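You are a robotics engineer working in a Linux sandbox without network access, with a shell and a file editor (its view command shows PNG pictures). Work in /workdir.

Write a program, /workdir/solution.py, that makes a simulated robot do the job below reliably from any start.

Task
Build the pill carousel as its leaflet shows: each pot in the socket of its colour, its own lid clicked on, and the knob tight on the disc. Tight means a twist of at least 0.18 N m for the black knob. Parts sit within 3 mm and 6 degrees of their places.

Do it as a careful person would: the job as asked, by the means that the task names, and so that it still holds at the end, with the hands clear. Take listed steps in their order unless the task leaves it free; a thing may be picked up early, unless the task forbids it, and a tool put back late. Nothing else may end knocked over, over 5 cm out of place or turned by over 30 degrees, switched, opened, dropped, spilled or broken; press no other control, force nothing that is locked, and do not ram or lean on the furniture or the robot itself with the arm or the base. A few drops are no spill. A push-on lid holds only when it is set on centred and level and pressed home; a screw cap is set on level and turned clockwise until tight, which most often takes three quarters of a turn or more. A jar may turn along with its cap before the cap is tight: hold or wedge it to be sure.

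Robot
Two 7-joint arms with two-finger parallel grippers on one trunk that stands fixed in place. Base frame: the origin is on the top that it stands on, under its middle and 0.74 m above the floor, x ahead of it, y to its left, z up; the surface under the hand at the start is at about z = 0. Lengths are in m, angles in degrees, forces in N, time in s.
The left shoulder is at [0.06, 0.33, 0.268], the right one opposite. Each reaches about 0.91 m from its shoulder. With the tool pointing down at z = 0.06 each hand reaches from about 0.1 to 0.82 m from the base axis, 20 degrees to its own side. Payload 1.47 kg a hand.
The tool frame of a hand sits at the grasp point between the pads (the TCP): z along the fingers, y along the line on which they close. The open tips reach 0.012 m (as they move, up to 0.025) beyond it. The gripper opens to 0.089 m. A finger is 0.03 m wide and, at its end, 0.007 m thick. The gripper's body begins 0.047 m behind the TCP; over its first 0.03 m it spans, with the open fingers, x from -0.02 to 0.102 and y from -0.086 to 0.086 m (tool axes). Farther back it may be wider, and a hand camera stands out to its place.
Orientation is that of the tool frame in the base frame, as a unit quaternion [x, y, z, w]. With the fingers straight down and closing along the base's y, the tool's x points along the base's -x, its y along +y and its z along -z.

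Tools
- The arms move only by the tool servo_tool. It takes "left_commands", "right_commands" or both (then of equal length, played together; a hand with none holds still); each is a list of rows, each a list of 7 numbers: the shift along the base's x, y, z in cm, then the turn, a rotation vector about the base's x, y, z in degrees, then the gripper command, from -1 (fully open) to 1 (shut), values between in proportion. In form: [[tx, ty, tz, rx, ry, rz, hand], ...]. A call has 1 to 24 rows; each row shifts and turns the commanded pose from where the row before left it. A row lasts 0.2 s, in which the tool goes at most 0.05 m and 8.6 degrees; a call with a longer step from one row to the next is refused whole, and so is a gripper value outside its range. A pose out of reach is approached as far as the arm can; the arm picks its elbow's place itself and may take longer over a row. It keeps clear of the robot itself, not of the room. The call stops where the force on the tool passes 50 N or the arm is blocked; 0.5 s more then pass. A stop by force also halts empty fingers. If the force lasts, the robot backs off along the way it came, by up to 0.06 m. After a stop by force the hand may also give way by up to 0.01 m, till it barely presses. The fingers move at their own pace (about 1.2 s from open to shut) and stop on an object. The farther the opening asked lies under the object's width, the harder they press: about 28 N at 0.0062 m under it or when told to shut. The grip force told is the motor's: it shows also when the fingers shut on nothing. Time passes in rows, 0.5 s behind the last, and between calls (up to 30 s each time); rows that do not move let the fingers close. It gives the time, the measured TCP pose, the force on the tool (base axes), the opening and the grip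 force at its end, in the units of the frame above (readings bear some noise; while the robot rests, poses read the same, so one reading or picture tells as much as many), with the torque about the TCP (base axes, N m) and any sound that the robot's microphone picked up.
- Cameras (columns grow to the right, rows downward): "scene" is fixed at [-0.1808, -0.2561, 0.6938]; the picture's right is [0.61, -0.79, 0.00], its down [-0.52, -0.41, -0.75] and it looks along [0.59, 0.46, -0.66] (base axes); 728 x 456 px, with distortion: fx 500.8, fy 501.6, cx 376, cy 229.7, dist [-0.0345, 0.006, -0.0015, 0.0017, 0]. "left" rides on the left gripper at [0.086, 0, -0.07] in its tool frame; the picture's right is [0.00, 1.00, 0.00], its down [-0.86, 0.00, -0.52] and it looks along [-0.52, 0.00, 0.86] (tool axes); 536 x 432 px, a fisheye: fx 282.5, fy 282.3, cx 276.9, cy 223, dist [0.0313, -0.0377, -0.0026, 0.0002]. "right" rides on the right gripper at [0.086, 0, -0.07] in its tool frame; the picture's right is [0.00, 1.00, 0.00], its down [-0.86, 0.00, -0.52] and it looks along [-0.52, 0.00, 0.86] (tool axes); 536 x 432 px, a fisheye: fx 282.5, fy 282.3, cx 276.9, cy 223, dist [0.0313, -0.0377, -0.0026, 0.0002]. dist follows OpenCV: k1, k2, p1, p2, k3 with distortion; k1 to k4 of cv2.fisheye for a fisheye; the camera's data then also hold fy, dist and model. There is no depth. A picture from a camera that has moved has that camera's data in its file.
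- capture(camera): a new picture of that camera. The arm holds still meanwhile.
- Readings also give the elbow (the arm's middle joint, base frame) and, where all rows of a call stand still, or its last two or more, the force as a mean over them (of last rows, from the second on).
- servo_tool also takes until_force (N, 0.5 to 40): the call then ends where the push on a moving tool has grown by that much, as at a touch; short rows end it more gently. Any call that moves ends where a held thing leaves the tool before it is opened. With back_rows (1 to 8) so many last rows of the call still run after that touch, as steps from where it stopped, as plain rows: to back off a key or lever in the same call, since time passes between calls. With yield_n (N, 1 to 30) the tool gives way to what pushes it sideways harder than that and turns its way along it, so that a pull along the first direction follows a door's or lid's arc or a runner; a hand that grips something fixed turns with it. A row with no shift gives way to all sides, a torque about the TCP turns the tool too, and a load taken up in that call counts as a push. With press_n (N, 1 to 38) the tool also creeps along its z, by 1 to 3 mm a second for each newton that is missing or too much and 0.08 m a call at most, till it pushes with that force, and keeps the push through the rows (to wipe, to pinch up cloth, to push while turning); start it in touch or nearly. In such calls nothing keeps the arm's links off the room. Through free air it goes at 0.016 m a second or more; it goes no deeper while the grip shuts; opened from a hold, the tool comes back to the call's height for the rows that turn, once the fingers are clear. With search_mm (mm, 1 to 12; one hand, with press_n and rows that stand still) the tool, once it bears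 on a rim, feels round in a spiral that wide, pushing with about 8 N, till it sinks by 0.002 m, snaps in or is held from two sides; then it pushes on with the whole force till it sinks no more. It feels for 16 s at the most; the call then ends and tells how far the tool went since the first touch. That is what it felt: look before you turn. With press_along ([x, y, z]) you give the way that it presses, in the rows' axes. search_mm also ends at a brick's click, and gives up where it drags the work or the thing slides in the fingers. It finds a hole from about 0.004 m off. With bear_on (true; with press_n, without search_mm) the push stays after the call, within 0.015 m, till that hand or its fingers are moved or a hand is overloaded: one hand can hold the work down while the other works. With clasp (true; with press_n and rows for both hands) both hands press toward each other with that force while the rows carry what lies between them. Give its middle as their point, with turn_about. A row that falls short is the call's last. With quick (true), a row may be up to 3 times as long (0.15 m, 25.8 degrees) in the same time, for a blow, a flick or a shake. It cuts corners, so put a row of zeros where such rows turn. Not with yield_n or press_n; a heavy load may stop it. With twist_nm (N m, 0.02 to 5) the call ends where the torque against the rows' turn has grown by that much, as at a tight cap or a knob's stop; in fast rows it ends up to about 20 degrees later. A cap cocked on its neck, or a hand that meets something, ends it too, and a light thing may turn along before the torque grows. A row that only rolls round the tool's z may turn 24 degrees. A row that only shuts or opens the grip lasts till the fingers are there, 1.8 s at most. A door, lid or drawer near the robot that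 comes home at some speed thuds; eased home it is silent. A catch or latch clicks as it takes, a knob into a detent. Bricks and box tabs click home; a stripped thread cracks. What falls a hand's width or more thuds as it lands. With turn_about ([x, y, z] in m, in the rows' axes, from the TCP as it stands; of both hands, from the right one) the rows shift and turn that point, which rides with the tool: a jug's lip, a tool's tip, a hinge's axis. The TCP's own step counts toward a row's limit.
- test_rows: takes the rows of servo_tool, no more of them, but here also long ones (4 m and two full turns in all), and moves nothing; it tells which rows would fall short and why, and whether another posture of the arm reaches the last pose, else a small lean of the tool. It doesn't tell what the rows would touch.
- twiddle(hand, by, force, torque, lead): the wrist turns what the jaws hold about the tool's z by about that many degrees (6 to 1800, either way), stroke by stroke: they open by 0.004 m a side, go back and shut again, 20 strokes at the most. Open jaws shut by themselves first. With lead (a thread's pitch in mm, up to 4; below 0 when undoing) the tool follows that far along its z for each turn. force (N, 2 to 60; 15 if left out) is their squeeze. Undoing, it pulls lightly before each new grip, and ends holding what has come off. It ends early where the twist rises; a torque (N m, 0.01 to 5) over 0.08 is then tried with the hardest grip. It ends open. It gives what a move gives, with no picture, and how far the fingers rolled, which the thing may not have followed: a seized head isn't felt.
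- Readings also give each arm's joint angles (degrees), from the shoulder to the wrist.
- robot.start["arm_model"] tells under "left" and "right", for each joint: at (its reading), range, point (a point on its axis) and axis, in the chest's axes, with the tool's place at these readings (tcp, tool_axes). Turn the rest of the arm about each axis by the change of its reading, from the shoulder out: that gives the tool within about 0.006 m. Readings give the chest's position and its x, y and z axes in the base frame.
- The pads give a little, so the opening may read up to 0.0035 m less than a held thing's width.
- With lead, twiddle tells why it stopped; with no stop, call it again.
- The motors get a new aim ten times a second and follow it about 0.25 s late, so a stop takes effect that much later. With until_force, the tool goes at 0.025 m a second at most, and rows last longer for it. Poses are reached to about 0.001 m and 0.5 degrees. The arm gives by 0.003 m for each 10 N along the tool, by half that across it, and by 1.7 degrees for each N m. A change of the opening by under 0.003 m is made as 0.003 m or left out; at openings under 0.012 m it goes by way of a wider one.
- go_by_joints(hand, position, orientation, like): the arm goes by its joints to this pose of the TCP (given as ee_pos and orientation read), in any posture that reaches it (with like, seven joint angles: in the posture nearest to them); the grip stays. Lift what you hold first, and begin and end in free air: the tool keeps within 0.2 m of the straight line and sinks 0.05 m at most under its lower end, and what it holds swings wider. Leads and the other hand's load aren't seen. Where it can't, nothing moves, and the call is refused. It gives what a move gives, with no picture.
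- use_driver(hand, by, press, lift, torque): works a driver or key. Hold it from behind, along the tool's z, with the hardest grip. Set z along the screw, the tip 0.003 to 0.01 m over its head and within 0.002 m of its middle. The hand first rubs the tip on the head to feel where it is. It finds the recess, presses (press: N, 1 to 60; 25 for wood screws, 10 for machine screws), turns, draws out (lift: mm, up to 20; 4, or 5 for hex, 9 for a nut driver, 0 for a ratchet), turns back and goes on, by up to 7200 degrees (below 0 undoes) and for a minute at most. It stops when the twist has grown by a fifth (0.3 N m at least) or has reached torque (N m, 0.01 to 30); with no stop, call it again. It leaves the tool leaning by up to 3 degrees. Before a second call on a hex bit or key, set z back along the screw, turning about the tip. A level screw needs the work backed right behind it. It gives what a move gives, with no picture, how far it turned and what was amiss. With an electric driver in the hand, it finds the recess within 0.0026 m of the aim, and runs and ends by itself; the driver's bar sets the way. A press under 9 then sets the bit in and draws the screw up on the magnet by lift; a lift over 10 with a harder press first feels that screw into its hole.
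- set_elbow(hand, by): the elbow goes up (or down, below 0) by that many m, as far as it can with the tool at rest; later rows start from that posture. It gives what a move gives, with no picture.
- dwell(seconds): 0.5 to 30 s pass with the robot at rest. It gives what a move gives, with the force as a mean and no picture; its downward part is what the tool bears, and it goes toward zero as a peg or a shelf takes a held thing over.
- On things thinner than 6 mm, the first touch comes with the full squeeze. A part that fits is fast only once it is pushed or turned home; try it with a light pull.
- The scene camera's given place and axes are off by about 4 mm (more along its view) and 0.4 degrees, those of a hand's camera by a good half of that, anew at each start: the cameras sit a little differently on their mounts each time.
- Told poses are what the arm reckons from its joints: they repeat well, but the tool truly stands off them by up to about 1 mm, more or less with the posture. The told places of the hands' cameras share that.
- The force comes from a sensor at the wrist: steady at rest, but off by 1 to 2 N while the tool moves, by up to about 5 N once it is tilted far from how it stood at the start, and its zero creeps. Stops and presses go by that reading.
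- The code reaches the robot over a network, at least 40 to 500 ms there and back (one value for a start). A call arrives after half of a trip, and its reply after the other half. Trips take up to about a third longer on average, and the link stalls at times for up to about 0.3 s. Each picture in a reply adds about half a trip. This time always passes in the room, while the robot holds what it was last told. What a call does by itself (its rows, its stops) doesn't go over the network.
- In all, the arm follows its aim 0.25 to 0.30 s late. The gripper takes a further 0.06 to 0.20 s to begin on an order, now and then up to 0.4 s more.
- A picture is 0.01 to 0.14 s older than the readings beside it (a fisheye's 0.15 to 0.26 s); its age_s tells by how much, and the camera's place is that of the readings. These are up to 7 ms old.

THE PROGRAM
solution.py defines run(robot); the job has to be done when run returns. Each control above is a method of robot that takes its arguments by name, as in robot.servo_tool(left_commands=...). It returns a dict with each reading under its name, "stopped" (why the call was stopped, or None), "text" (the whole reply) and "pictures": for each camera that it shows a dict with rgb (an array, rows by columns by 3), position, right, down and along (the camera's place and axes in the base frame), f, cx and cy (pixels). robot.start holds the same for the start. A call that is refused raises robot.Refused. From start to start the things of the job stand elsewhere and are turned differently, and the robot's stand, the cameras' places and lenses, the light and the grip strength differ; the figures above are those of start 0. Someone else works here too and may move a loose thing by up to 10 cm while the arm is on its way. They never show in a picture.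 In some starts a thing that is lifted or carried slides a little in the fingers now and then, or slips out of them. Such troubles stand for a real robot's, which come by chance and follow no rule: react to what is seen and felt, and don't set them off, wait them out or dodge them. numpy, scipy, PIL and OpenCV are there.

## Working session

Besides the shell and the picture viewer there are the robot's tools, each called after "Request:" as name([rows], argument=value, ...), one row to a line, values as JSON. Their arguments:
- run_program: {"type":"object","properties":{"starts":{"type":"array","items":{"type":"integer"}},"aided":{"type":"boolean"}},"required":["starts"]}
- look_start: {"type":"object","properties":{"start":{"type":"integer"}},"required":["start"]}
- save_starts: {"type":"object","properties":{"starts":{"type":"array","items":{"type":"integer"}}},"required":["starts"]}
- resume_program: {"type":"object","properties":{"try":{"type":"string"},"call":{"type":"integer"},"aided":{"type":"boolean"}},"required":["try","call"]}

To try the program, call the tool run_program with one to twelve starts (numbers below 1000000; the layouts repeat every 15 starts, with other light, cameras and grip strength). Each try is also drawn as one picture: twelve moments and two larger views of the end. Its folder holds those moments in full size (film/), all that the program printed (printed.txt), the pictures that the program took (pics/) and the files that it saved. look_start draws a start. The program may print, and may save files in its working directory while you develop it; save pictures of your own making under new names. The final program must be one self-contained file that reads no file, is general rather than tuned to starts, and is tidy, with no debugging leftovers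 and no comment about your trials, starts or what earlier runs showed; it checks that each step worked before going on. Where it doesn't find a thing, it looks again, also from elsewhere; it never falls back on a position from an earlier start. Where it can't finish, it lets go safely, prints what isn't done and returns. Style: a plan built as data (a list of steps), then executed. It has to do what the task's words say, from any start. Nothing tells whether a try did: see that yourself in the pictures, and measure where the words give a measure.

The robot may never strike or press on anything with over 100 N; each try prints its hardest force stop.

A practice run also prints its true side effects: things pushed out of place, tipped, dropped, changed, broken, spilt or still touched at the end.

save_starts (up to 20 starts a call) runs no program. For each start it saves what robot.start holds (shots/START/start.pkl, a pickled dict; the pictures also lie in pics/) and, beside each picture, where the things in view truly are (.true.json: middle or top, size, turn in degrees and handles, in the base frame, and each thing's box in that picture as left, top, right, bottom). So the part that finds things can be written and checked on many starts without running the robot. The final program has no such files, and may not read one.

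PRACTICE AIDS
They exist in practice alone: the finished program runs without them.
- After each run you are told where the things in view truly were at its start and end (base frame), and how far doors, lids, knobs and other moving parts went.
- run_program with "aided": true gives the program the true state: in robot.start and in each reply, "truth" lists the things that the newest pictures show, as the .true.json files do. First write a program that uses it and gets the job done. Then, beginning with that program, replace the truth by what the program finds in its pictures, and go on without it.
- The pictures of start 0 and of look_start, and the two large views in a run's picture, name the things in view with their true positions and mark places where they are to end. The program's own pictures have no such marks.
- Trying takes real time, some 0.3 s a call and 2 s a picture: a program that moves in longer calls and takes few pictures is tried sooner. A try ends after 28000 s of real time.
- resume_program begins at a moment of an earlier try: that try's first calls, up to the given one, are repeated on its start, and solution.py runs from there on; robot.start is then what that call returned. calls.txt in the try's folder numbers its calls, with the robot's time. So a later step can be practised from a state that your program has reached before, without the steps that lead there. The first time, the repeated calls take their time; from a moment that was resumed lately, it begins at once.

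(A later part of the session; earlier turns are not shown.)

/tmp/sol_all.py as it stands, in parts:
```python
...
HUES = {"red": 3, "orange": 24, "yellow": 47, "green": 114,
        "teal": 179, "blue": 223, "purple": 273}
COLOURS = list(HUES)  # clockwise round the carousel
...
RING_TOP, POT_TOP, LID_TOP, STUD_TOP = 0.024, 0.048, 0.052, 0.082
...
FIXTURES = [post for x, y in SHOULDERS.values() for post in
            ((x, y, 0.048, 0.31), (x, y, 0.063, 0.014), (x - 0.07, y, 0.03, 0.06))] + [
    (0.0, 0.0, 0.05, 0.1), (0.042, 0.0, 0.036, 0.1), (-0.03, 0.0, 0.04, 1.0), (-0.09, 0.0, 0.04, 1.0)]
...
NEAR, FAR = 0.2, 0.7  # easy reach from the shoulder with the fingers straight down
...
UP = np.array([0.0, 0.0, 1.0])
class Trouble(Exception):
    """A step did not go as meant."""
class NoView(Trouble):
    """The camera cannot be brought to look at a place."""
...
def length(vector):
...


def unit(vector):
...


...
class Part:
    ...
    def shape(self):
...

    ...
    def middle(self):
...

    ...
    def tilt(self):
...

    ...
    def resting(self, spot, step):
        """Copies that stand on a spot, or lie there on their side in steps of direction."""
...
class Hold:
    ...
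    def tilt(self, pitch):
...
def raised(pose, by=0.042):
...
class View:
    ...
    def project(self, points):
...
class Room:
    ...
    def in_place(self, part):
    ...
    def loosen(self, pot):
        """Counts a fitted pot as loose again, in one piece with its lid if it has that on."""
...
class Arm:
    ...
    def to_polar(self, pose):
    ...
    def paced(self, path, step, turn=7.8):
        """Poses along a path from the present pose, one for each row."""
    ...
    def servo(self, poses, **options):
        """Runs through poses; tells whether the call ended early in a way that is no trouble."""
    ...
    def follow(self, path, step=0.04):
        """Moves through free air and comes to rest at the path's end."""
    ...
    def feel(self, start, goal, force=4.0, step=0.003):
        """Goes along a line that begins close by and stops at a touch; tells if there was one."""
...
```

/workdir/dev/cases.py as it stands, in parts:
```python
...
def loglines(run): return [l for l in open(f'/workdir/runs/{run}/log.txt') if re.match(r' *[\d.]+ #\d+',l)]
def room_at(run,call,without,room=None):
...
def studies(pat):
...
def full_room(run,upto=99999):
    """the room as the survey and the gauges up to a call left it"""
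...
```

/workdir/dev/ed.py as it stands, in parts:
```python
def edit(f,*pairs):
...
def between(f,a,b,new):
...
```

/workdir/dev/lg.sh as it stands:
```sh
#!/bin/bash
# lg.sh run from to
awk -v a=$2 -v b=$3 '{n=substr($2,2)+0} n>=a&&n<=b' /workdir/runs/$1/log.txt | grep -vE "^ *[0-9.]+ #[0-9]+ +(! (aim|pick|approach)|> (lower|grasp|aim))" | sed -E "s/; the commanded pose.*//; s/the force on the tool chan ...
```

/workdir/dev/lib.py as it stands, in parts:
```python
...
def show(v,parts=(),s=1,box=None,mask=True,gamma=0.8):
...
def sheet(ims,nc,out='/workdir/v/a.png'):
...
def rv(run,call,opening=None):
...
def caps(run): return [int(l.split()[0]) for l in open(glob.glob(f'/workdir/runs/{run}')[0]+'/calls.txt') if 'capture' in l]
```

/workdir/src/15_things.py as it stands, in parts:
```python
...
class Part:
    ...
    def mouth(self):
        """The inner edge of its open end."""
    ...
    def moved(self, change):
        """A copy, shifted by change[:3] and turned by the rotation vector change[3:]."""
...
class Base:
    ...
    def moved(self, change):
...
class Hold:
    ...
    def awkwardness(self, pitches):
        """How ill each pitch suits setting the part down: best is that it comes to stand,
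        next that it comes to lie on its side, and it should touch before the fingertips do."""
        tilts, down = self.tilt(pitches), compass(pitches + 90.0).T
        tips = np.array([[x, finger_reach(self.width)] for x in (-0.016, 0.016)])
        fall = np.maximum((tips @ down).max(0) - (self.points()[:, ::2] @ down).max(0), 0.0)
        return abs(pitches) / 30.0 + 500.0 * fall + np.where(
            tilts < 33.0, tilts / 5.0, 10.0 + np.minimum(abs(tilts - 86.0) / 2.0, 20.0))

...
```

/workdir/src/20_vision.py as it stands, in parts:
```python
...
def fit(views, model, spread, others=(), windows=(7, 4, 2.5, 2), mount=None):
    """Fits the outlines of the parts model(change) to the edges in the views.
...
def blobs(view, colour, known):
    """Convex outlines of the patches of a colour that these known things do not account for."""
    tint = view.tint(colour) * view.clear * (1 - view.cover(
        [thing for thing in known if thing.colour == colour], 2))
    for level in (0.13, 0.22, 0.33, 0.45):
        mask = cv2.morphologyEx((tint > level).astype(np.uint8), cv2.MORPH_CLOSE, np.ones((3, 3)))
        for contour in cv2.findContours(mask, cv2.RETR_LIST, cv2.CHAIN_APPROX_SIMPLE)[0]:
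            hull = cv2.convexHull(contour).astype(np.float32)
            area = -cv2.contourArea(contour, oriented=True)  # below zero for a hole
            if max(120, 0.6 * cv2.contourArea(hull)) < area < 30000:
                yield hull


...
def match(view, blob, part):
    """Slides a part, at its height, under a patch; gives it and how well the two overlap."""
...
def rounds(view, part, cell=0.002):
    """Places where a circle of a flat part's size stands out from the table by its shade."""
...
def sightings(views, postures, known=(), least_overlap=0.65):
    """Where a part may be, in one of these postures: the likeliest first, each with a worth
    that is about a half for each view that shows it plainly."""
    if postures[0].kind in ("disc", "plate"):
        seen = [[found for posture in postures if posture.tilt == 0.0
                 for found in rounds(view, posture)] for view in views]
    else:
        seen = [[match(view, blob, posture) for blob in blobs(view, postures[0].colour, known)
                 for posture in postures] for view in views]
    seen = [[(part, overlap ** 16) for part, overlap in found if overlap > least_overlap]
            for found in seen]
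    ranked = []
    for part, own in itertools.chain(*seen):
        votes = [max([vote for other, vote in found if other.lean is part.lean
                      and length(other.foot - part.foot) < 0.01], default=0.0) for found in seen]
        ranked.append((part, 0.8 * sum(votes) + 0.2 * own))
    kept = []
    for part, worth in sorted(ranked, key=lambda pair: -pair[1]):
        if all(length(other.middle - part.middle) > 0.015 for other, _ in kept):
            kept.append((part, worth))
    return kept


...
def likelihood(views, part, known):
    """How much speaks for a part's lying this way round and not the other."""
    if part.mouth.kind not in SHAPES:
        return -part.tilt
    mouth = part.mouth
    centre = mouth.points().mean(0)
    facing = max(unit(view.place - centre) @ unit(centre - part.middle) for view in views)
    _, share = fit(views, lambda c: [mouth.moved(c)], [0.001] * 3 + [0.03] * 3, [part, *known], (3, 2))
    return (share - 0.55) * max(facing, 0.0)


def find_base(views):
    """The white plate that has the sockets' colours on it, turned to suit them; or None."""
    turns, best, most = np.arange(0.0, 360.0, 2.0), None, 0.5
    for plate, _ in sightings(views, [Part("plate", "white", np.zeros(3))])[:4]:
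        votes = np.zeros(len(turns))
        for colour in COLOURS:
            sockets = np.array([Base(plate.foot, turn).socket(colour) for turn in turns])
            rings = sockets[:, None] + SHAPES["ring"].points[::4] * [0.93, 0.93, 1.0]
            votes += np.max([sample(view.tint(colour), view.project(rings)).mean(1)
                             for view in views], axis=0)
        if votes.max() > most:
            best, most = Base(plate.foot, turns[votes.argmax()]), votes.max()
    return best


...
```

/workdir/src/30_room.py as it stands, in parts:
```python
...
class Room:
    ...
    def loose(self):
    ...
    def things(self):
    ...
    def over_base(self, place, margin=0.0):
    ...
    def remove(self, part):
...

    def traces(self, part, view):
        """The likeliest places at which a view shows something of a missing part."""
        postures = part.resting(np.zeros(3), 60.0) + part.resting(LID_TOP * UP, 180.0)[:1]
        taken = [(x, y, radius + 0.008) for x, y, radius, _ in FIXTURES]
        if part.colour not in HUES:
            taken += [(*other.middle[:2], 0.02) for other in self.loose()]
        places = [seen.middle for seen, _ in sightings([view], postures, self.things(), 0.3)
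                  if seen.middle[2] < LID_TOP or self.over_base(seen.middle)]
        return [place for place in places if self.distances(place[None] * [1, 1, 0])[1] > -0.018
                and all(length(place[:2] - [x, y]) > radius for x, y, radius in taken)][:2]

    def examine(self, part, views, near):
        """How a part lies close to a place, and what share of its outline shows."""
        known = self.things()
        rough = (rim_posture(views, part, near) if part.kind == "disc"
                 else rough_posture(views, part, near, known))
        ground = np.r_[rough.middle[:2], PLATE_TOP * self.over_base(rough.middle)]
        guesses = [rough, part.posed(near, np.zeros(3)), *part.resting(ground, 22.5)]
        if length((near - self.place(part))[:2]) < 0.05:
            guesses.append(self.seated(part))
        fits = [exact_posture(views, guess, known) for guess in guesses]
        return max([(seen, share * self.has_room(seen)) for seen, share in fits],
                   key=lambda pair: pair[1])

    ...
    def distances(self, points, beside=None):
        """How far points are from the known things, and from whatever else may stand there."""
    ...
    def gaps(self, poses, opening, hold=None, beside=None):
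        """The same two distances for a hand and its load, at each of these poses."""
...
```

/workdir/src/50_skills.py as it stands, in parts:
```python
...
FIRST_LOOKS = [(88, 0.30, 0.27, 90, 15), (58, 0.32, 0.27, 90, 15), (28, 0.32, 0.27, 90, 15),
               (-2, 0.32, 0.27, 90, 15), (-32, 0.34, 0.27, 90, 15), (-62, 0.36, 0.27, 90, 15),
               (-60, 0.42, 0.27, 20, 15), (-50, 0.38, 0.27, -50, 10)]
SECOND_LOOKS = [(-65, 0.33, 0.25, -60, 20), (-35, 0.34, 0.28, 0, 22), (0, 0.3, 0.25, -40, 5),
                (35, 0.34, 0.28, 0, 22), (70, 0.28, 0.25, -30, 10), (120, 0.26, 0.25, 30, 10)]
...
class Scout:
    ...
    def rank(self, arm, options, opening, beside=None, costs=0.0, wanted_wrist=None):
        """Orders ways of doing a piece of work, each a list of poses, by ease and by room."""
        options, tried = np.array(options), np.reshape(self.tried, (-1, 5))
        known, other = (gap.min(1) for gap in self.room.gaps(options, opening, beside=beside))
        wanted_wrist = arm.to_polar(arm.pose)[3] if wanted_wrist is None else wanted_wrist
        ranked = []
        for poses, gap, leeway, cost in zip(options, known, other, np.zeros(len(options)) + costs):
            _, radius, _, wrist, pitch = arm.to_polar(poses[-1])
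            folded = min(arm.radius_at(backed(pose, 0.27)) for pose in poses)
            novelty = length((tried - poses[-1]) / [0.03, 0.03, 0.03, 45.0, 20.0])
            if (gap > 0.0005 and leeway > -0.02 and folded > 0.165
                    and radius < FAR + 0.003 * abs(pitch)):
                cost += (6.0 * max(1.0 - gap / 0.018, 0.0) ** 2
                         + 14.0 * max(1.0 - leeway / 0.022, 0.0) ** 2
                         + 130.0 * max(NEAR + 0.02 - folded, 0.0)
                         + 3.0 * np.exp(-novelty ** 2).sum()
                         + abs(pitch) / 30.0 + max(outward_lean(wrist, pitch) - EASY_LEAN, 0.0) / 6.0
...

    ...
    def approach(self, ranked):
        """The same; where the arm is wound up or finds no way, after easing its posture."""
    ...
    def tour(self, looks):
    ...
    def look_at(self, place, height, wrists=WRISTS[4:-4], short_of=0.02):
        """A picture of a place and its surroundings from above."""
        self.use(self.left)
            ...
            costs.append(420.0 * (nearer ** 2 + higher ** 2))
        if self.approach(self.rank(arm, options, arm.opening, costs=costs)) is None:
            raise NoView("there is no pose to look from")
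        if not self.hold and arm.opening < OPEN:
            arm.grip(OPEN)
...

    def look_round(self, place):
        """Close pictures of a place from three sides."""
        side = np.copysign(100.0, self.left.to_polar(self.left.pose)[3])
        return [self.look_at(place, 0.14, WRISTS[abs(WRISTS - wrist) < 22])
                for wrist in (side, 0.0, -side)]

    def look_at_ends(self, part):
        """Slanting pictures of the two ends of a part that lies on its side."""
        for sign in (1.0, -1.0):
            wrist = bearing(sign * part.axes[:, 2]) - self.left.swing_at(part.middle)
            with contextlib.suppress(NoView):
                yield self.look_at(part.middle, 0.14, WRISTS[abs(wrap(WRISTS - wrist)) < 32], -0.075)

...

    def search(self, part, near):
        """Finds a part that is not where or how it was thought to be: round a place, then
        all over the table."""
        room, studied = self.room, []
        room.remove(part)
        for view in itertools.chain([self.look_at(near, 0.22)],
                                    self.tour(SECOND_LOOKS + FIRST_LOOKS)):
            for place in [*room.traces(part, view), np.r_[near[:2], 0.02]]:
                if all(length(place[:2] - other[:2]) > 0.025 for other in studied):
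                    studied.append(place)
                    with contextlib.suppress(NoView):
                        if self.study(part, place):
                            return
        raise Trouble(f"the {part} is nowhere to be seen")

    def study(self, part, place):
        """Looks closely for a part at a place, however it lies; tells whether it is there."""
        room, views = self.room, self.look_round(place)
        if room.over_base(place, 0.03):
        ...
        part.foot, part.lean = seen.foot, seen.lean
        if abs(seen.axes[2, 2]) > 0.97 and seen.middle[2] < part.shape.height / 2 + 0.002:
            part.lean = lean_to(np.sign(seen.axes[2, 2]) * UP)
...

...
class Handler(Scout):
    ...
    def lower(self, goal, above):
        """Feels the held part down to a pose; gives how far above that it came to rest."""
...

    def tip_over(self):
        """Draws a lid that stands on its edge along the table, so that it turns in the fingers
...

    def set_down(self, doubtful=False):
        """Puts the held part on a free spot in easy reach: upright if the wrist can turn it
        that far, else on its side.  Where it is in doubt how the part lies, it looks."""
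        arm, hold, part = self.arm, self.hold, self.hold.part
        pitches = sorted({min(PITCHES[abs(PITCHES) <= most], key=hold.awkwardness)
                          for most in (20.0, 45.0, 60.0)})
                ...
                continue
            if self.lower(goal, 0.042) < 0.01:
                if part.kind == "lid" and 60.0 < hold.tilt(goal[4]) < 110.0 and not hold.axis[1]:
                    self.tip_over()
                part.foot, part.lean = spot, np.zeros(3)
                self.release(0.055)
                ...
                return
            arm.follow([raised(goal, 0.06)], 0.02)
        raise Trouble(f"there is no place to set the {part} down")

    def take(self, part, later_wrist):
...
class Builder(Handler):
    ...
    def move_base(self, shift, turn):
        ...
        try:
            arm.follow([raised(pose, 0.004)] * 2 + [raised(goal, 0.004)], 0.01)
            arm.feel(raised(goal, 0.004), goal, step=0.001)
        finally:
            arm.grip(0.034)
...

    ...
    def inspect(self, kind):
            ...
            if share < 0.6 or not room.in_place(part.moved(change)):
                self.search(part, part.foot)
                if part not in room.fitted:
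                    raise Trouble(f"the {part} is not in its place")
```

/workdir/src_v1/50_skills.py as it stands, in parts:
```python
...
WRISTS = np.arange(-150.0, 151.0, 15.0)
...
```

```bash
cd /workdir/dev; cat lib.py cases.py reg.py mock.py; ls ../runs | tail -30
```

```text
import glob,json,pickle,sys,time,types
sys.path.insert(0,'/workdir/dev')
S=types.ModuleType('sol'); sys.modules['sol']=S
_src=''.join(open(f).read() for f in sorted(glob.glob('/workdir/src/[0-8]*.py')))
open('/tmp/sol_all.py','w').write(_src)
exec(compile(_src,'/tmp/sol_all.py','exec'),S.__dict__)
globals().update({k:v for k,v in S.__dict__.items() if not k.startswith('__')})
from lay import truth
np.set_printoptions(precision=4,suppress=True,linewidth=160)
R0=np.array([[0,1,0],[-0.8563,0,-0.5165],[-0.5165,0,0.8563]]).T
def loadview(f,opening=0.089,mount=np.zeros(6)):
    if f.endswith('.pkl'): p=pickle.load(open(f,'rb'))['pic']
    else:
        p=json.load(open(f[:-4]+'.json')); p['rgb']=cv2.imread(f)[:,:,::-1]
    A=np.array([p['right'],p['down'],p['along']]).T@R0.T
    tool=(np.array(p['position'])-A@[0.086,0,-0.07],Rotation.from_matrix(A))
    v=View(p,mount,tool,opening); v.raw=np.ascontiguousarray(p['rgb'][:,:,::-1]); v.tool=tool; return v
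def show(v,parts=(),s=1,box=None,mask=True,gamma=0.8):
    im=(255*(v.raw/255.)**gamma).astype(np.uint8); x0,y0,x1,y1=box or (0,0,536,432)
    if mask: im[cv2.morphologyEx(v.clear,cv2.MORPH_GRADIENT,np.ones((2,2)))>0]=(0,255,255)
    im=cv2.resize(im[y0:y1,x0:x1],None,fx=s,fy=s,interpolation=cv2.INTER_CUBIC if s>1 else cv2.INTER_AREA)
    for p in parts:
        h=((v.silhouette(p)[:,0]-[x0,y0]+.5)*s-.5)
        cv2.polylines(im,[(h*16).round().astype(np.int32)],True,(255,0,255),1,cv2.LINE_AA,4)
    return im
def sheet(ims,nc,out='/workdir/v/a.png'):
    h=max(i.shape[0] for i in ims); w=max(i.shape[1] for i in ims)
    ims=[cv2.copyMakeBorder(i,0,h-i.shape[0],0,w-i.shape[1],0) for i in ims]
    while len(ims)%nc: ims.append(ims[0]*0)
    cv2.imwrite(out,np.vstack([np.hstack(ims[i:i+nc]) for i in range(0,len(ims),nc)]))
def pic(run,call):
    d=glob.glob(f'/workdir/runs/{run}')[0]
    caps=[int(l.split()[0]) for l in open(d+'/calls.txt') if 'capture' in l]
    fs=[f for f in sorted(glob.glob(d+'/pics/*.png'),key=lambda f:int(f.split('/')[-1].split('_')[0])) if '/000_' not in f]
    return fs[caps.index(call)-(len(caps)-len(fs))]
def rv(run,call,opening=None):
    d=glob.glob(f'/workdir/runs/{run}')[0]; f=pic(run,call)
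    try: m={j['call']:j for j in map(json.loads,open(d+'/views.jsonl'))}[call]
    except Exception: return loadview(f,opening or 0.035)
    p=json.load(open(f[:-4]+'.json')); p['rgb']=cv2.imread(f)[:,:,::-1]
    tool=(np.array(m['pos']),Rotation.from_quat(m['quat']))
    v=View(p,np.array(m['mount']),tool,m['w']); v.raw=np.ascontiguousarray(p['rgb'][:,:,::-1]); v.tool=tool; v.meta=m; return v
def label(im,t): cv2.putText(im,str(t),(4,16),0,0.55,(0,255,255),2); return im
def survey_room(run,n=8):
    d=glob.glob(f'/workdir/runs/{run}')[0]
    caps=[int(l.split()[0]) for l in open(d+'/calls.txt') if 'capture' in l]
    V=[rv(run,c) for c in caps[:n]]; B=Builder.__new__(Builder); B.room=Room(); B.hold=None; B.room.identify(V); B.room.chart(V); return B,V
def mapim(H,P,s=5):
    im=cv2.applyColorMap((np.clip(H/0.27,0,1)*255).astype(np.uint8),cv2.COLORMAP_JET); im[H<0.005]=255
    im=cv2.resize(im,None,fx=s,fy=s,interpolation=0)
    for p in P: cv2.circle(im,tuple((((p.foot[:2]-CORNER)/CELL+.5)*s).astype(int)),int(p.shape.radius/CELL*s),(0,0,0),1)
    return np.ascontiguousarray(im[::-1])
def caps(run): return [int(l.split()[0]) for l in open(glob.glob(f'/workdir/runs/{run}')[0]+'/calls.txt') if 'capture' in l]
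from lib import *
import re
NAME=lambda p:{"pot": f"{p.colour} pill pot", "lid": f"{p.colour} pot lid", "disc": "grey locking disc"}.get(p.kind)
def loglines(run): return [l for l in open(f'/workdir/runs/{run}/log.txt') if re.match(r' *[\d.]+ #\d+',l)]
def room_at(run,call,without,room=None):
    log=[l for l in loglines(run) if int(l.split()[1][1:])<=call]
    b=[re.findall(r'-?[\d.]+',l.split('True')[1]) for l in log if '< measure_base' in l and 'True' in l][-1]
    m=[j for j in map(json.loads,open(f'/workdir/runs/{run}/views.jsonl')) if j['call']<=call][-1]
    room=room or Room(); room.set_base(Base(np.array([float(b[0]),float(b[1]),0]),float(b[2])))
    for p in room.parts.values():
        t=m['truth'].get(NAME(p))
        if str(p)==without: p.foot=None; target=p
        elif t and t[0][2]>0.025 and length(np.array(t[0][:2])-room.place(p)[:2])<0.005: room.fit(p)
        elif t: p.foot=np.array([*t[0][:2],0.])
    return room,target,m['truth'].get(NAME(target))
def studies(pat):
    for d in sorted(glob.glob(f'/workdir/runs/{pat}')):
        run=d.split('/')[-1]; n=0
        try: L=loglines(run); cs=caps(run); json.loads(open(d+'/views.jsonl').readline())['truth']
        except Exception: continue
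        if not any('> survey' in l for l in L[:3]): continue
        for l in L:
            if '< study' in l:
                call=int(l.split()[1][1:]); name=l.split('< study ')[1].split('@')[0]
                place=np.array([float(x) for x in l.split(',[')[1].split(']')[0].split()])
                ok='= True' in l; n+=not ok
                if ok or n<=4: yield run,call,name,place,ok,[c for c in cs if c<=call][-3:]
def full_room(run,upto=99999):
    """the room as the survey and the gauges up to a call left it"""
    L=loglines(run); cs=caps(run)
    g=[int(l.split()[1][1:]) for l in L if '< gauge' in l and 'True' in l]
    B,V=survey_room(run,cs.index(g[0])-2); r=B.room
    for c in g:
        if c<=upto: G=[rv(run,k) for k in cs[cs.index(c)-2:cs.index(c)+1]]; r.chart(G[:1],skyline(G))
    return r
def heightmap(r,s=4):
    H=((r.leeway<0)*np.arange(r.leeway.shape[2])).max(2)*CELL
    return mapim(H*0.27/0.39,r.things(),s)
def fake_builder(room):
    st={'left_ee_pos':[0.3,0.3,0.14],'left_orientation':[0,1,0,0],'left_joint angles':[0]*7,'left_gripper_width':0.089,'right_ee_pos':[0.34,-0.4,0.33],'right_orientation':[0,1,0,0],'right_joint angles':[0]*7,'right_gripper_width':0.089}
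    B=Builder(types.SimpleNamespace(start=st)); B.room=room; return B
from cases import *
pat=sys.argv[1]; only=sys.argv[2] if len(sys.argv)>2 else ''
for run,call,name,place,ok,cs in studies(pat):
    if only not in name: continue
    room,part,t=room_at(run,call,name); V=[rv(run,c) for c in cs]; t0=time.time()
    seen,share=room.examine(part,V,place) if hasattr(room,'examine') else posture(V,part,place,room.things())
    err=(seen.middle-t[0]+[0,0,.0065*(part.kind=='disc')])*1e3 if t else seen.middle
    print(run[:3]+run[9:],call,name,int(ok),'off %.0f'%(1e3*length(place[:2]-t[0][:2])) if t else '','share %.2f'%share,err.round(0 if t else 3),'tilt %.0f'%seen.tilt,t and t[1],flush=True)
"""Kinematic stand-in for the robot, to shake out errors in the logic."""
import sys,os,importlib.util,numpy as np,cv2
sys.path.insert(0,'/workdir/dev'); from lay import truth
os.makedirs('/tmp/mock%s'%sys.argv[1],exist_ok=True); os.chdir('/tmp/mock%s'%sys.argv[1])
spec=importlib.util.spec_from_file_location('sol','/workdir/solution.py'); S=importlib.util.module_from_spec(spec); sys.modules['sol']=S; spec.loader.exec_module(S)
from sol import *
R0=np.array([[0,1,0],[-0.8563,0,-0.5165],[-0.5165,0,0.8563]]).T
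px=np.dstack(np.meshgrid(np.arange(536),np.arange(432))); fl=(px-[276.9,223])/282.5; an=length(fl)[...,None]; RAY=np.dstack([unit(fl)*np.sin(an),np.cos(an)])
rng=np.random.default_rng(int(sys.argv[1]))
class Mock:
    class Refused(Exception): pass
    def __init__(s,L,pslip,psnap):
        T=truth(L); s.pslip,s.psnap=pslip,psnap; s.t=0.0
        s.base=Base(np.r_[T['carousel base']['centre'][:2],0],T['carousel base']['yaw']+90); s.parts=[]
        for k,c in KIT:
            n={'pot':f'{c} pill pot','lid':f'{c} pot lid','disc':'grey locking disc'}.get(k)
            s.parts.append(Part(k,c,np.r_[T[n]['centre'][:2] if n in T else ([0.05,0.66] if k=='knob' else [0.25,-0.14]),0.0]))
        s.tool={'left':(np.array([.1858,.71,.289]),Rotation.from_quat([0,1,0,0])),'right':(np.array([.387,.061,.289]),Rotation.from_quat([0,1,0,0]))}
        s.w={'left':.0888,'right':.0888}; s.held={'left':None,'right':None}; s.tz=0; s.clicked=[]; s.start=s.reply()
    def place(s,p): return np.r_[(s.base.socket(p.colour) if p.colour in HUES else s.base.foot)[:2],REST[p.kind]]
    def reply(s,stopped=None,text=''):
        s.t+=1; d=dict(t=s.t,stopped=stopped,text=text+'\n'+(stopped or ''))
        for h,(p,r) in s.tool.items():
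            wr=wrap(bearing(r.as_matrix()[:,1])+90-bearing(p[:2]-SHOULDERS[h]))*(1 if h=='left' else -1)
            d.update({h+'_ee_pos':p.round(4).tolist(),h+'_orientation':r.as_quat().tolist(),h+'_contact_force':[0,0,0],h+'_ft_torque':[0,0,s.tz],h+'_gripper_width':round(s.w[h],4),h+'_finger_force':25.0*bool(s.held[h]),h+'_joint angles':[0]*6+[wr],h+'_elbow':[0,0,.5]})
        return d
    def test_rows(s,**k): return s.reply()
    def settle(s,p,wild=False):
        if wild: p.lean=lean_to(unit(rng.normal(size=3)+[0,0,.3])) if p.kind!='disc' else np.zeros(3)
        if length((p.foot-s.place(p))[:2])<0.004 and p.tilt<8: p.foot,p.lean=s.place(p),np.zeros(3); return
        m=p.middle; a=p.axes[:,2]
        while length((m-s.base.foot)[:2])<0.112+p.shape.radius or any(o is not p and length((o.middle-m)[:2])<o.shape.radius+p.shape.radius+0.008 for o in s.parts): m=m+rng.normal(size=3)*0.01
        a=UP if p.tilt<45 else -UP if p.tilt>120 else unit(a*[1,1,0])
        q=p.posed(np.r_[m[:2],p.shape.height/2 if a[2] else p.shape.radius],lean_to(a)); p.foot,p.lean=q.foot,q.lean
    def servo_tool(s,until_force=None,press_n=None,**k):
        h='left' if 'left_commands' in k else 'right'; rows=np.array(k[h+'_commands']); text=''
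        assert len(rows)<=24 and length(rows[:,:3]).max()<=5 and length(rows[:,3:6]).max()<=8.6,rows
        for row in rows:
            want=(1-row[6])/2*0.0888; H=s.held[h]
            if H and want>s.w[h]:
                s.held[h]=None; s.tz=0
                if H.part.kind!='post' and not (H.part.kind=='knob' and abs(H.part.foot[2]-KNOB_HOME)<0.001): s.settle(H.part)
            if not s.held[h]:
                p,r=s.tool[h]; before=s.w[h]; s.w[h]=want
                for q in s.parts[::-1]+[s.base.post]:
                    m=r.inv().apply(q.middle-p); a=r.inv().apply(q.axes[:,2]); a=unit(a*([0,1,0] if abs(a[1])>.7 else [1,0,1])); H=Hold(q,m*[1,0,1]-a*q.shape.height/2,a)
                    if want<H.width<before and abs(m[0])<.025 and abs(m[1])<.012 and -0.01<m[2]<.038: s.held[h]=H; s.w[h]=H.width; break
            for _ in range(6):
                p,r=s.tool[h]; d=Rotation.from_rotvec(row[3:6]/6,degrees=True); s.tool[h]=(p+row[:3]/600,d*r); H=s.held[h]
                if H and H.part.kind=='post':
                    on=[q for q in s.parts if length(q.foot-s.place(q))<0.003]; s.base=s.base.moved(np.r_[row[:2]/600,0,np.radians(row[5]/6)])
                    for q in on: q.foot=s.place(q)
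                elif H:
                    q=H.at(s.tool[h]); H.part.foot,H.part.lean=q.foot,q.lean
                    if H.part in s.clicked: s.parts[s.parts.index(H.part)-7].foot=q.foot-[0,0,0.0283]
                    if q.kind=='knob' and abs(q.foot[2]-KNOB_HOME)<0.001: s.tz-=row[5]/20
                    floor=REST[q.kind] if length((q.foot-s.place(q))[:2])<(0.004 if q.kind=='knob' else 0.002) else ENTRY[q.kind] if length((q.foot-s.place(q))[:2])<0.02 else 0
                    if until_force and row[2]<0 and q.points()[:,2].min()<floor: return s.reply('as much as was asked')
                elif until_force and s.w[h]<0.02 and any(length((q.middle-p)[:2])<.01 and q.points()[:,2].max()>p[2]-.0255 for q in s.parts): return s.reply('as much as was asked')
            if H and H.part.kind!='post' and length(row[:2])>1 and rng.random()<s.pslip:
                s.held[h]=None; s.w[h]=want; s.settle(H.part,True); print('   mock: slip',H.part,H.part.middle.round(3),round(H.part.tilt)); return s.reply('the held thing left the tool')
        if press_n and press_n>20:
            lid=min(s.parts[7:14],key=lambda q:length(q.middle-s.tool[h][0]))
            if lid not in s.clicked: s.clicked.append(lid); text='heard: snap'*(rng.random()<s.psnap)
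        return s.reply(text=text)
    def twiddle(s,**k):
        p,r=s.tool['left']; s.tool['left']=(p+(KNOB_HOME-s.parts[-1].foot[2])*UP,r); s.parts[-1].foot[2]=KNOB_HOME; return s.reply('twist rose')
    def capture(s,camera):
        p,r=s.tool[camera]; A=r.as_matrix()@R0; c=p+r.apply([.086,0,-.07]); D=RAY@A.T; im=np.full((432,536,3),140.,np.float32); Z=np.ones((432,536))
        for q in [s.base.plate,s.base.post,*s.base.rings(),*s.parts]:
            sel=D@unit(q.middle-c)>np.cos(min(1.5,1.3*np.hypot(q.shape.radius,q.shape.height/2)/length(q.middle-c)))
            if not sel.any(): continue
            e=0.0017 if q.kind=='knob' else 0.0007; q.shape.__dict__['radius']-=e; t=q.meets(c,c+D[sel]*1.5); q.shape.__dict__['radius']+=e
            loc=(c+D[sel]*1.5*t[:,None]-q.foot)@q.axes; rr=length(loc[:,:2]); hit=t<Z[sel]
            col=cv2.cvtColor(np.float32([[[HUES[q.colour],.75,170]]]),cv2.COLOR_HSV2RGB)[0,0] if q.colour in HUES else np.full(3,{'white':210.,'grey':80.,'black':35.}[q.colour])
            col=np.tile(col,(len(t),1))
            if q.kind=='ring': col[rr<.0185]=200
            if q.kind in('pot','lid','knob'): m=q.mouth.shape.outline[0]; col[(rr<m[0])&(abs(loc[:,2]-m[1])<1e-4)]*=.45
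            im[sel]=np.where(hit[:,None],col,im[sel]); Z[sel]=np.minimum(Z[sel],t)
        im=np.clip(cv2.GaussianBlur(im,(0,0),.6)+rng.normal(size=im.shape)*1.5,0,255).astype(np.uint8)
        d=s.reply(); d['pictures']={camera:dict(rgb=im,position=c,right=A[:,0],down=A[:,1],along=A[:,2],f=282.5,fy=282.5,cx=276.9,cy=223,dist=[0,0,0,0])}; return d
M=Mock(int(sys.argv[1]),float(sys.argv[2]),float(sys.argv[3])); S.run(M)
print([ (str(p),(p.foot-M.place(p)).round(3)) for p in M.parts if length(p.foot-M.place(p))>0.001])
020_start17
020_start23
020_start24
020_start25
020_start26
020_start28
020_start29
021_start25
022_start31
022_start33
022_start38
022_start43
023_start43
024_start31
024_start33
024_start38
024_start43
025_start46
025_start47
025_start49
025_start51
025_start54
025_start55
025_start57
026_start59
026_start60
026_start62
026_start65
026_start71
026_start72
```

```bash
cd /workdir; cp -r src src_v3; cd dev; cat > a_tmp.py <<'EOF'
from ed import *
edit('50_skills.py',
('''            if (gap > 0.0005 and leeway > -0.02 and folded > 0.165
                    and radius < FAR + 0.003 * abs(pitch)):
''','''            if gap > 0.0005 and folded > 0.165 and radius < FAR + 0.003 * abs(pitch):
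'''),
('''        if self.approach(self.rank(arm, options, arm.opening, costs=costs)) is None:
            raise NoView("there is no pose to look from")
''','''        ranked = self.rank(arm, options, arm.opening, costs=costs)
        if not self.room.over_base(place, 0.03):
            ranked = [way for way in ranked if self.room.gaps(way[1], arm.opening)[1] > -0.02]
        if self.approach(ranked) is None:
            raise NoView("there is no pose to look from")
'''),
('''            arm.follow([raised(pose, 0.004)] * 2 + [raised(goal, 0.004)], 0.01)
            arm.feel(raised(goal, 0.004), goal, step=0.001)
''','''            arm.servo(arm.paced([raised(pose, 0.004)] * 2 + [raised(goal, 0.004)] * 2 + [goal], 0.01))
'''),
('''                if part.kind == "lid" and 60.0 < hold.tilt(goal[4]) < 110.0 and not hold.axis[1]:
                    self.tip_over()
''',''),
('seen.middle[2] < part.shape.height / 2 + 0.002:','seen.middle[2] < part.shape.height / 2 + 0.003:'),
)
between('50_skills.py','    def tip_over(self):','    def set_down(','')
between('50_skills.py','    def search(self, part, near):','    def study(','''    def search(self, part, near):
        """Finds a part that is not where or how it was thought to be: round a place, then
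        all over the table."""
        room, views, studied = self.room, [], []
        room.remove(part)
        with contextlib.suppress(NoView):
            views.append(self.look_at(near, 0.22))
        for looks, count in (([], 2), (FIRST_LOOKS, 4), (SECOND_LOOKS, 8)):
            views += self.tour(looks)
            for place in [*room.traces(part, views)[:count], np.r_[near[:2], 0.02]]:
                if all(length(place[:2] - other[:2]) > 0.025 for other in studied):
                    studied.append(place)
                    with contextlib.suppress(NoView):
                        if self.study(part, place):
                            return
        raise Trouble(f"the {part} is nowhere to be seen")

''')
between('20_vision.py','    if postures[0].kind in ("disc", "plate"):','    kept = []','''    flat, ranked = postures[0].kind in ("disc", "plate"), []
    patches = [[] if flat else list(blobs(view, postures[0].colour, known)) for view in views]
    for posture in postures:
        seen = [rounds(view, posture) if flat else [match(view, blob, posture) for blob in found]
                for view, found in zip(views, patches)]
        seen = [[(part, overlap ** 16) for part, overlap in found if overlap > least_overlap]
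                for found in seen]
        for part, own in itertools.chain(*seen):
            votes = [max([vote for other, vote in found if length(other.foot - part.foot) < 0.01],
                         default=0.0) for found in seen]
            ranked.append((part, 0.8 * sum(votes) + 0.2 * own))
''')
edit('20_vision.py',('for level in (0.13, 0.22, 0.33, 0.45):','for level in (0.13, 0.22, 0.33, 0.45, 0.58):'))
between('30_room.py','    def traces(self, part, view):','    def examine(','''    def traces(self, part, views):
        """The places at which views show something of a missing part, the likeliest first."""
        postures = part.resting(np.zeros(3), 60.0) + part.resting(LID_TOP * UP, 180.0)[:1]
        taken = [(x, y, radius + 0.008) for x, y, radius, _ in FIXTURES]
        if part.colour not in HUES:
            taken += [(*other.middle[:2], 0.02) for other in self.loose()]
        places = []
        for seen, worth in sightings(views, postures, self.things(), 0.3):
            place = seen.middle
            leeway = min(self.distances(place[None] * [1, 1, 0])[1][0], 0.0)
            if (leeway > -0.05 and (place[2] < LID_TOP or self.over_base(place))
                    and all(length(place[:2] - [x, y]) > radius for x, y, radius in taken)):
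                places.append((place, worth * np.exp(leeway / 0.02)))
        return [place for place, _ in sorted(places, key=lambda pair: -pair[1])]

''')
EOF
python3 a_tmp.py; cat > a_tmp.py <<'EOF'
from cases import *
for d in sorted(glob.glob('/workdir/runs/02[0256]*')):
    run=d.split('/')[-1]; L=loglines(run)
    k=[l for l in L if '> pick black knob' in l]
    if not k or not any('> survey' in l for l in L[:3]): continue
    kp=np.array([float(x) for x in k[0].split('@[')[1].split(']')[0].split()])
    room=full_room(run,60); knob=room.parts['knob','black']; found=knob.foot; V=room.first_views
    w=[(round(length(s.foot-kp),3),round(w,2)) for s,w in sightings(V,[replace(knob,foot=np.zeros(3))])[:3]]
    room.remove(knob); t0=time.time(); P=room.traces(knob,V[:8])
    print(run,int(run.split('start')[1])%15,len(V),found is not None and length(found-kp)<.01,[(float(a),float(b)) for a,b in w],'rank',[i for i,p in enumerate(P) if length(p[:2]-kp[:2])<0.025][:1],'of',len(P),'%.1fs'%(time.time()-t0),flush=True)
EOF
python3 a_tmp.py
```

```text
020_start16 1 8 True [(0.0, 1.29), (0.218, 0.02), (0.209, 0.02)] rank [0] of 16 0.3s
020_start17 2 8 True [(0.0, 0.32), (0.745, 0.05), (0.623, 0.04)] rank [0] of 23 0.4s
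020_start23 8 8 True [(0.0, 1.65), (0.377, 0.05), (0.325, 0.04)] rank [0] of 9 0.3s
020_start24 9 8 True [(0.0, 1.07), (0.161, 0.05), (0.385, 0.02)] rank [0] of 20 0.3s
020_start26 11 8 True [(0.0, 1.06), (0.166, 0.04), (0.202, 0.02)] rank [0] of 12 0.2s
020_start28 13 8 True [(0.0, 1.67), (0.192, 0.06), (0.394, 0.03)] rank [0] of 8 0.2s
020_start29 14 8 False [(0.004, 0.05), (0.173, 0.04), (0.094, 0.03)] rank [0] of 10 0.2s
025_start46 1 8 True [(0.0, 1.18), (0.249, 0.02), (0.206, 0.01)] rank [0] of 11 0.3s
025_start47 2 8 True [(0.0, 0.22), (0.624, 0.03), (0.326, 0.02)] rank [0] of 24 0.4s
025_start49 4 8 True [(0.0, 1.14), (0.288, 0.02), (0.203, 0.02)] rank [0] of 16 0.3s
025_start51 6 8 True [(0.0, 1.03), (0.647, 0.06), (0.626, 0.02)] rank [0] of 20 0.5s
025_start54 9 8 True [(0.0, 0.94), (0.276, 0.02), (0.265, 0.01)] rank [0] of 14 0.2s
025_start55 10 8 True [(0.0, 1.34), (0.216, 0.01), (0.295, 0.01)] rank [0] of 9 0.3s
025_start57 12 8 True [(0.0, 1.32), (0.142, 0.02), (0.115, 0.02)] rank [0] of 17 0.4s
026_start59 14 14 False [(0.004, 0.17), (0.204, 0.15), (0.599, 0.08)] rank [0] of 14 0.3s
026_start65 5 8 True [(0.0, 0.56), (0.425, 0.04), (0.213, 0.01)] rank [0] of 14 0.3s
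026_start71 11 8 True [(0.0, 0.88), (0.209, 0.01), (0.324, 0.01)] rank [0] of 7 0.2s
026_start72 12 8 True [(0.0, 0.82), (0.506, 0.03), (0.109, 0.02)] rank [0] of 13 0.3s
```

```bash
cd /workdir/dev; python3 reg.py '026*' > /tmp/reg_before.txt 2>&1 &
cd /workdir/dev; sleep 3; cat > a_tmp.py <<'EOF'
from ed import *
between('50_skills.py','    def look_round(self, place):','    def look_at_ends(','''    def look_round(self, place):
        """Close pictures of a place from three sides, or from two where room is short."""
        side, views = np.copysign(100.0, self.left.to_polar(self.left.pose)[3]), []
        for wrist in (side, 0.0, -side):
            with contextlib.suppress(NoView):
                views.append(self.look_at(place, 0.14, WRISTS[abs(WRISTS - wrist) < 22]))
        if len(views) < 2:
            raise NoView("there are too few poses to look from")
        return views

''')
edit('50_skills.py',
('''        arm, hold, part = self.arm, self.hold, self.hold.part
        pitches''','''        arm, hold, part, slack = self.arm, self.hold, self.hold.part, 0.01
        pitches'''),
('if self.lower(goal, 0.042) < 0.01:','if self.lower(goal, 0.042) < slack:'),
('''            arm.follow([raised(goal, 0.06)], 0.02)
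        raise Trouble(f"there is no place''','''            arm.follow([raised(goal, 0.06)], 0.02)
            slack, doubtful = 0.035, True  # a second early touch is due to the part, not the spot
        raise Trouble(f"there is no place'''),
('''                self.search(part, part.foot)
                if part not in room.fitted:
''','''                if kind == "lid":  # it has clicked on, so its pot has moved with it
                    part = room.parts["pot", part.colour]
                    room.loosen(part)
                self.search(part, part.foot)
                if part not in room.fitted:
'''),
)
between('20_vision.py','    facing = max(unit(view.place - centre)','def find_base','''    facing = {view: unit(view.place - centre) @ unit(centre - part.middle) for view in views}
    views = [view for view in views if facing[view] > 0.1]
    if not views:
        return 0.0
    _, share = fit(views, lambda c: [mouth.moved(c)], [0.001] * 3 + [0.03] * 3, known, (3, 2))
    return (share - 0.55) * max(facing.values())


''')
edit('15_things.py',('''        return abs(pitches) / 30.0 + 500.0 * fall + np.where(
''','''        return abs(pitches) / 30.0 + 500.0 * fall + 4.0 * (tilts > 88.0) + np.where(
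'''))
EOF
python3 a_tmp.py; python3 reg.py '026*' > /tmp/reg_after.txt 2>&1; wait; wc -l /tmp/reg_*.txt; diff /tmp/reg_before.txt /tmp/reg_after.txt; nproc
```

```text
  44 /tmp/reg_after.txt
  44 /tmp/reg_before.txt
  88 total
10c10
< 02659 793 black knob 0  share 0.28 [0.73  0.428 0.024] tilt 87 None
---
> 02659 793 black knob 0  share 0.25 [0.729 0.428 0.023] tilt 93 None
25c25
< 02662 577 orange lid 1 off 1 share 0.98 [0. 0. 2.] tilt 2 180
---
> 02662 577 orange lid 1 off 1 share 0.98 [0. 0. 1.] tilt 179 180
29c29
< 02662 700 orange lid 1 off 1 share 0.97 [1. 0. 2.] tilt 1 180
---
> 02662 700 orange lid 1 off 1 share 0.95 [1. 0. 1.] tilt 176 180
2
```

```bash
cd /workdir/dev; (python3 reg.py '024*' > /tmp/r24.txt 2>&1 &) ; python3 reg.py '02[25]*' > /tmp/r22.txt 2>&1; sleep 60; cat /tmp/r22.txt /tmp/r24.txt | python3 -c "
import sys,re
n=0
for l in sys.stdin:
    m=re.search(r'share ([\d.]+) \[(.*)\] tilt (\d+) (\S+)',l)
    if not m: print(l); continue
    n+=1
    if 'knob' in l: continue
    t=0 if m[4]=='None' else float(m[4]); e=[abs(float(x)) for x in m[2].split()]
    off=float(re.search(r'off (\d+)',l)[1])
    if (float(m[1])>=0.6 and (abs(float(m[3])-t)>10 or max(e)>3)) or (float(m[1])<0.6 and off<30): print(l.strip())
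print(n)"
```

```text
02233 754 purple lid 1 off 1 share 0.82 [ 0.  0. -4.] tilt 176 180
Traceback (most recent call last):

  File "/workdir/dev/reg.py", line 5, in <module>

    room,part,t=room_at(run,call,name); V=[rv(run,c) for c in cs]; t0=time.time()

                ~~~~~~~^^^^^^^^^^^^^^^

  File "/workdir/dev/cases.py", line 7, in room_at

    b=[re.findall(r'-?[\d.]+',l.split('True')[1]) for l in log if '< measure_base' in l and 'True' in l][-1]

      ~~~~~~~~~~~~~~~~~~~~~~~~~~~~~~~~~~~~~~~~~~~~~~~~~~~~~~~~~~~~~~~~~~~~~~~~~~~~~~~~~~~~~~~~~~~~~~~~~~^^^^

IndexError: list index out of range

02433 607 orange lid 1 off 4 share 0.63 [-1.  1.  1.] tilt 89 109
02433 633 orange lid 1 off 7 share 0.60 [ 1. -1.  3.] tilt 43 109
02433 688 orange lid 1 off 6 share 0.95 [ 0. -0.  1.] tilt 72 109
02433 714 orange lid 1 off 5 share 0.95 [ 1. -0.  1.] tilt 72 109
02433 742 orange lid 1 off 4 share 0.68 [ 0.  1. -0.] tilt 78 109
02433 761 orange lid 0 off 1 share 0.62 [ 2. -2. -1.] tilt 44 109
02433 892 orange lid 1 off 166 share 0.75 [166. -68.  10.] tilt 88 90
02433 978 orange lid 1 off 1 share 0.52 [-0.  1.  2.] tilt 6 180
02433 1077 orange lid 1 off 6 share 0.57 [ 1. -0.  2.] tilt 96 120
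02433 1103 orange lid 1 off 6 share 0.68 [1. 1. 1.] tilt 54 120
02433 1124 orange lid 1 off 5 share 0.57 [0. 3. 1.] tilt 11 161
02433 1146 orange lid 1 off 3 share 0.58 [-2. -1.  4.] tilt 15 161
02433 1165 orange lid 1 off 5 share 0.54 [-2.  2.  6.] tilt 25 161
02438 791 purple lid 1 off 200 share 0.82 [-195.  -47.  -27.] tilt 179 90
02438 1180 purple lid 1 off 1 share 0.80 [-0. -0. -2.] tilt 169 180
120
```

```bash
cd /workdir/dev; cat > a_tmp.py <<'EOF'
from cases import *
for run in ('025_start46','025_start51'):
    L=loglines(run); cs=caps(run)
    c=[int(l.split()[1][1:]) for l in L if '> inspect lid' in l][-1]; k=[x for x in cs if x>c][:3]; V=[rv(run,x) for x in k]
    for col in COLOURS[::2]:
        room,_,_=room_at(run,k[-1],'black knob')
        pot=room.parts['pot',col]; room.loosen(pot); near=pot.middle+[0.005,0.004,0]; room.remove(pot)
        seen,share=room.examine(pot,V,near); print(run,pot,round(share,2),(seen.foot-room.place(pot))*1e3,round(seen.tilt,1),room.in_place(seen))
EOF
python3 a_tmp.py
```

```text
025_start46 red closed pot 1.0 [-0.6306 -0.1417  0.6643] 1.0 True
025_start46 yellow closed pot 0.98 [1.56   1.4842 1.5819] 3.5 True
025_start46 teal closed pot 1.0 [ 0.6529 -0.5674  0.7622] 1.2 True
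025_start46 purple closed pot 0.93 [ 0.2772 -1.789   1.4794] 3.5 True
025_start51 red closed pot 0.98 [1.7212 0.6299 0.576 ] 3.0 True
025_start51 yellow closed pot 0.97 [-0.6271 -0.323  -0.3032] 0.3 True
025_start51 teal closed pot 0.98 [-1.5514 -1.1265  0.1246] 3.3 True
025_start51 purple closed pot 0.99 [-0.6965 -1.2436 -0.0941] 3.1 True
```

```bash
cd /workdir/dev; cat > a_tmp.py <<'EOF'
from cases import *
run='024_start33'
for _,call,name,place,ok,cs in studies(run):
    if call not in (978,1124,1146,1165): continue
    room,part,t=room_at(run,call,name); V=[rv(run,c) for c in cs]
    print(call,t,[l.strip()[-150:] for l in loglines(run) if f'#{call} ' in l and 'study' in l])
    print([str(p) for p in room.loose()], [ (str(p),p.foot) for p in room.loose() if room.over_base(p.foot)])
    if call in (978,1124):
        seen,share=room.examine(part,V,place)
        ims=[]
        for v in V:
            c=v.project(seen.middle).astype(int); ims.append(show(v,[seen],3,(max(c[0]-60,0),max(c[1]-55,0),c[0]+60,c[1]+55)))
        globals().setdefault('A',[]).extend(ims)
sheet(A,3)
EOF
python3 a_tmp.py
```

```text
978 [[0.29, 0.37, 0.006], 180, ''] ["518.1 #978     < study orange lid@None,[0.2893 0.3695 0.0057] = True middle [0.29   0.3702 0.0057] tilt 180 az -90 TRUE ([0.29, 0.37, 0.006], 180, '')"]
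['grey disc'] []
1124 [[0.348, 0.142, 0.024], 161, ''] ["3 #1124     < study orange lid@None,[0.3484 0.1466 0.0057] = True middle [0.3481 0.1426 0.0241] tilt 167 az -171 TRUE ([0.348, 0.142, 0.024], 161, '')"]
['grey disc'] []
1146 [[0.349, 0.14, 0.024], 161, ''] ["1773.0 #1146     < study orange lid@None,[0.3462 0.1394 0.0057] = True middle [0.3487 0.1406 0.0239] tilt 6 az 90 TRUE ([0.349, 0.14, 0.024], 161, '')"]
['grey disc'] []
1165 [[0.349, 0.14, 0.024], 161, ''] ["00.5 #1165     < study orange lid@None,[0.3529 0.1428 0.0057] = True middle [0.3489 0.1405 0.0244] tilt 23 az 139 TRUE ([0.349, 0.14, 0.024], 161, '')"]
['grey disc'] []
```

View /workdir/v/a.png

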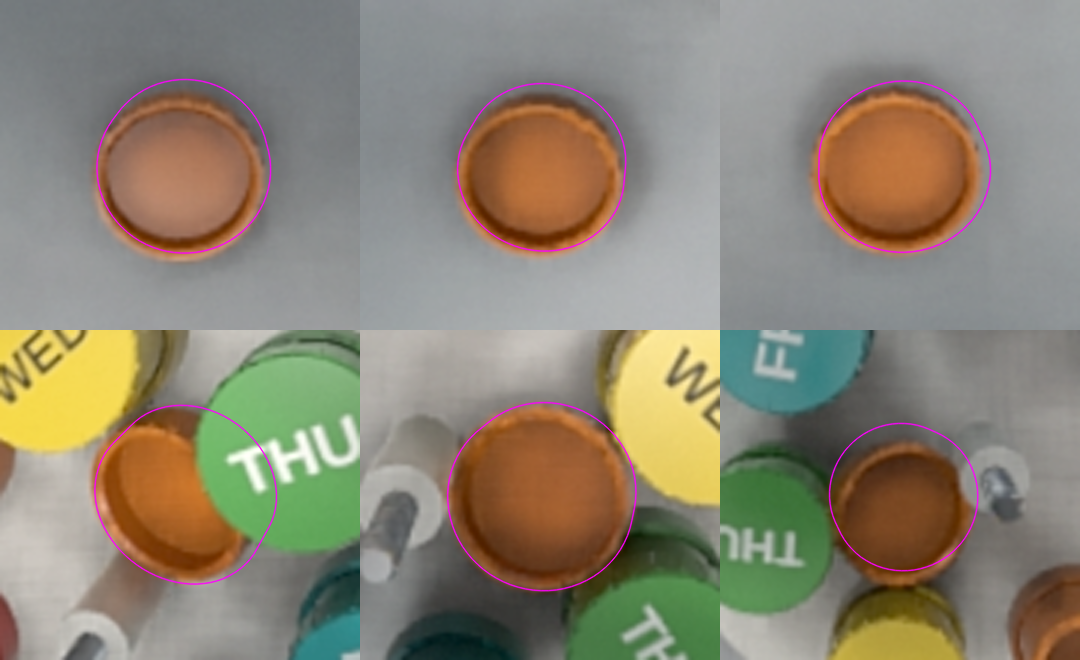

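```bash
cd /workdir/dev; ./lg.sh 024_start33 978 978 | head -20; grep -n "fit \[" ../runs/024_start33/log.txt | awk 'NF>13' | head -3; python3 - <<'EOF'
import json
J=[json.loads(l) for l in open('/workdir/runs/024_start33/views.jsonl')]
print({tuple(round(x*1e3,2) for x in j['mount']) for j in J})
EOF
grep -B1 "< measure_base" ../runs/024_start33/log.txt | grep fit | awk '{print $2,$NF}' | paste -sd' '
```

```text
1518.1 #978 . capture 
1518.1 #978 fit [ 0.08 -0.21 -1.71 0. 0. 0. ] 0.70
1518.1 #978 fit [0. 0. 0. 0. 0. 0.] 0.00
1518.1 #978 likely -0.00 tilt 3
1518.1 #978 fit [ -0.61 -0.03 -0.89 18.48 -34.72 0.81] 0.89
1518.1 #978 likely 0.33 tilt 177
1518.1 #978 fit [ -0.04 -0.17 0.24 4.36 -30.32 0.38] 0.91
1518.1 #978 fit [ 0.58 0.56 -0.44 0. 0. 0. ] 0.69
1518.1 #978 fit [0. 0. 0. 0. 0. 0.] 0.00
1518.1 #978 likely -0.00 tilt 0
1518.1 #978 fit [ -0.16 0.38 -0.13 0.79 -13.97 -0.03] 0.87
1518.1 #978 likely 0.31 tilt 180
1518.1 #978 fit [ 0.23 0.06 1.15 -22.04 -6.88 3.48] 0.90
1518.1 #978 < study orange lid@None,[0.2893 0.3695 0.0057] = True middle [0.29 0.3702 0.0057] tilt 180 az -90 TRUE ([0.29,0.37,0.006],180,'')
1518.1 #978 > pick orange lid@[0.29 0.3702 0.0115],-15.0000
50:  61.6 #46     fit [-1.51 -1.84  0.   -7.66  2.48 -0.79 -4.76  0.33 -3.86 -1.37] 0.98
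{(2.48, -0.79, -4.76, 0.33, -3.86, -1.37), (0.0, 0.0, 0.0, 0.0, 0.0, 0.0)}
#58 0.96 #83 0.97 #108 0.96 #133 0.97 #150 0.96 #195 0.97 #224 0.90 #249 0.90 #347 0.89 #377 0.90 #388 0.97 #402 0.95 #419 0.95 #448 0.97 #477 0.98 #498 0.97 #519 0.93 #554 0.96 #600 0.90 #626 0.88 #655 0.90 #681 0.91 #707 0.91 #734 0.88 #761 0.89 #800 0.87 #827 0.90 #892 0.90 #1035 0.96 #1071 0.85 #1096 0.85 #1124 0.91 #1146 0.88 #1165 0.93
```

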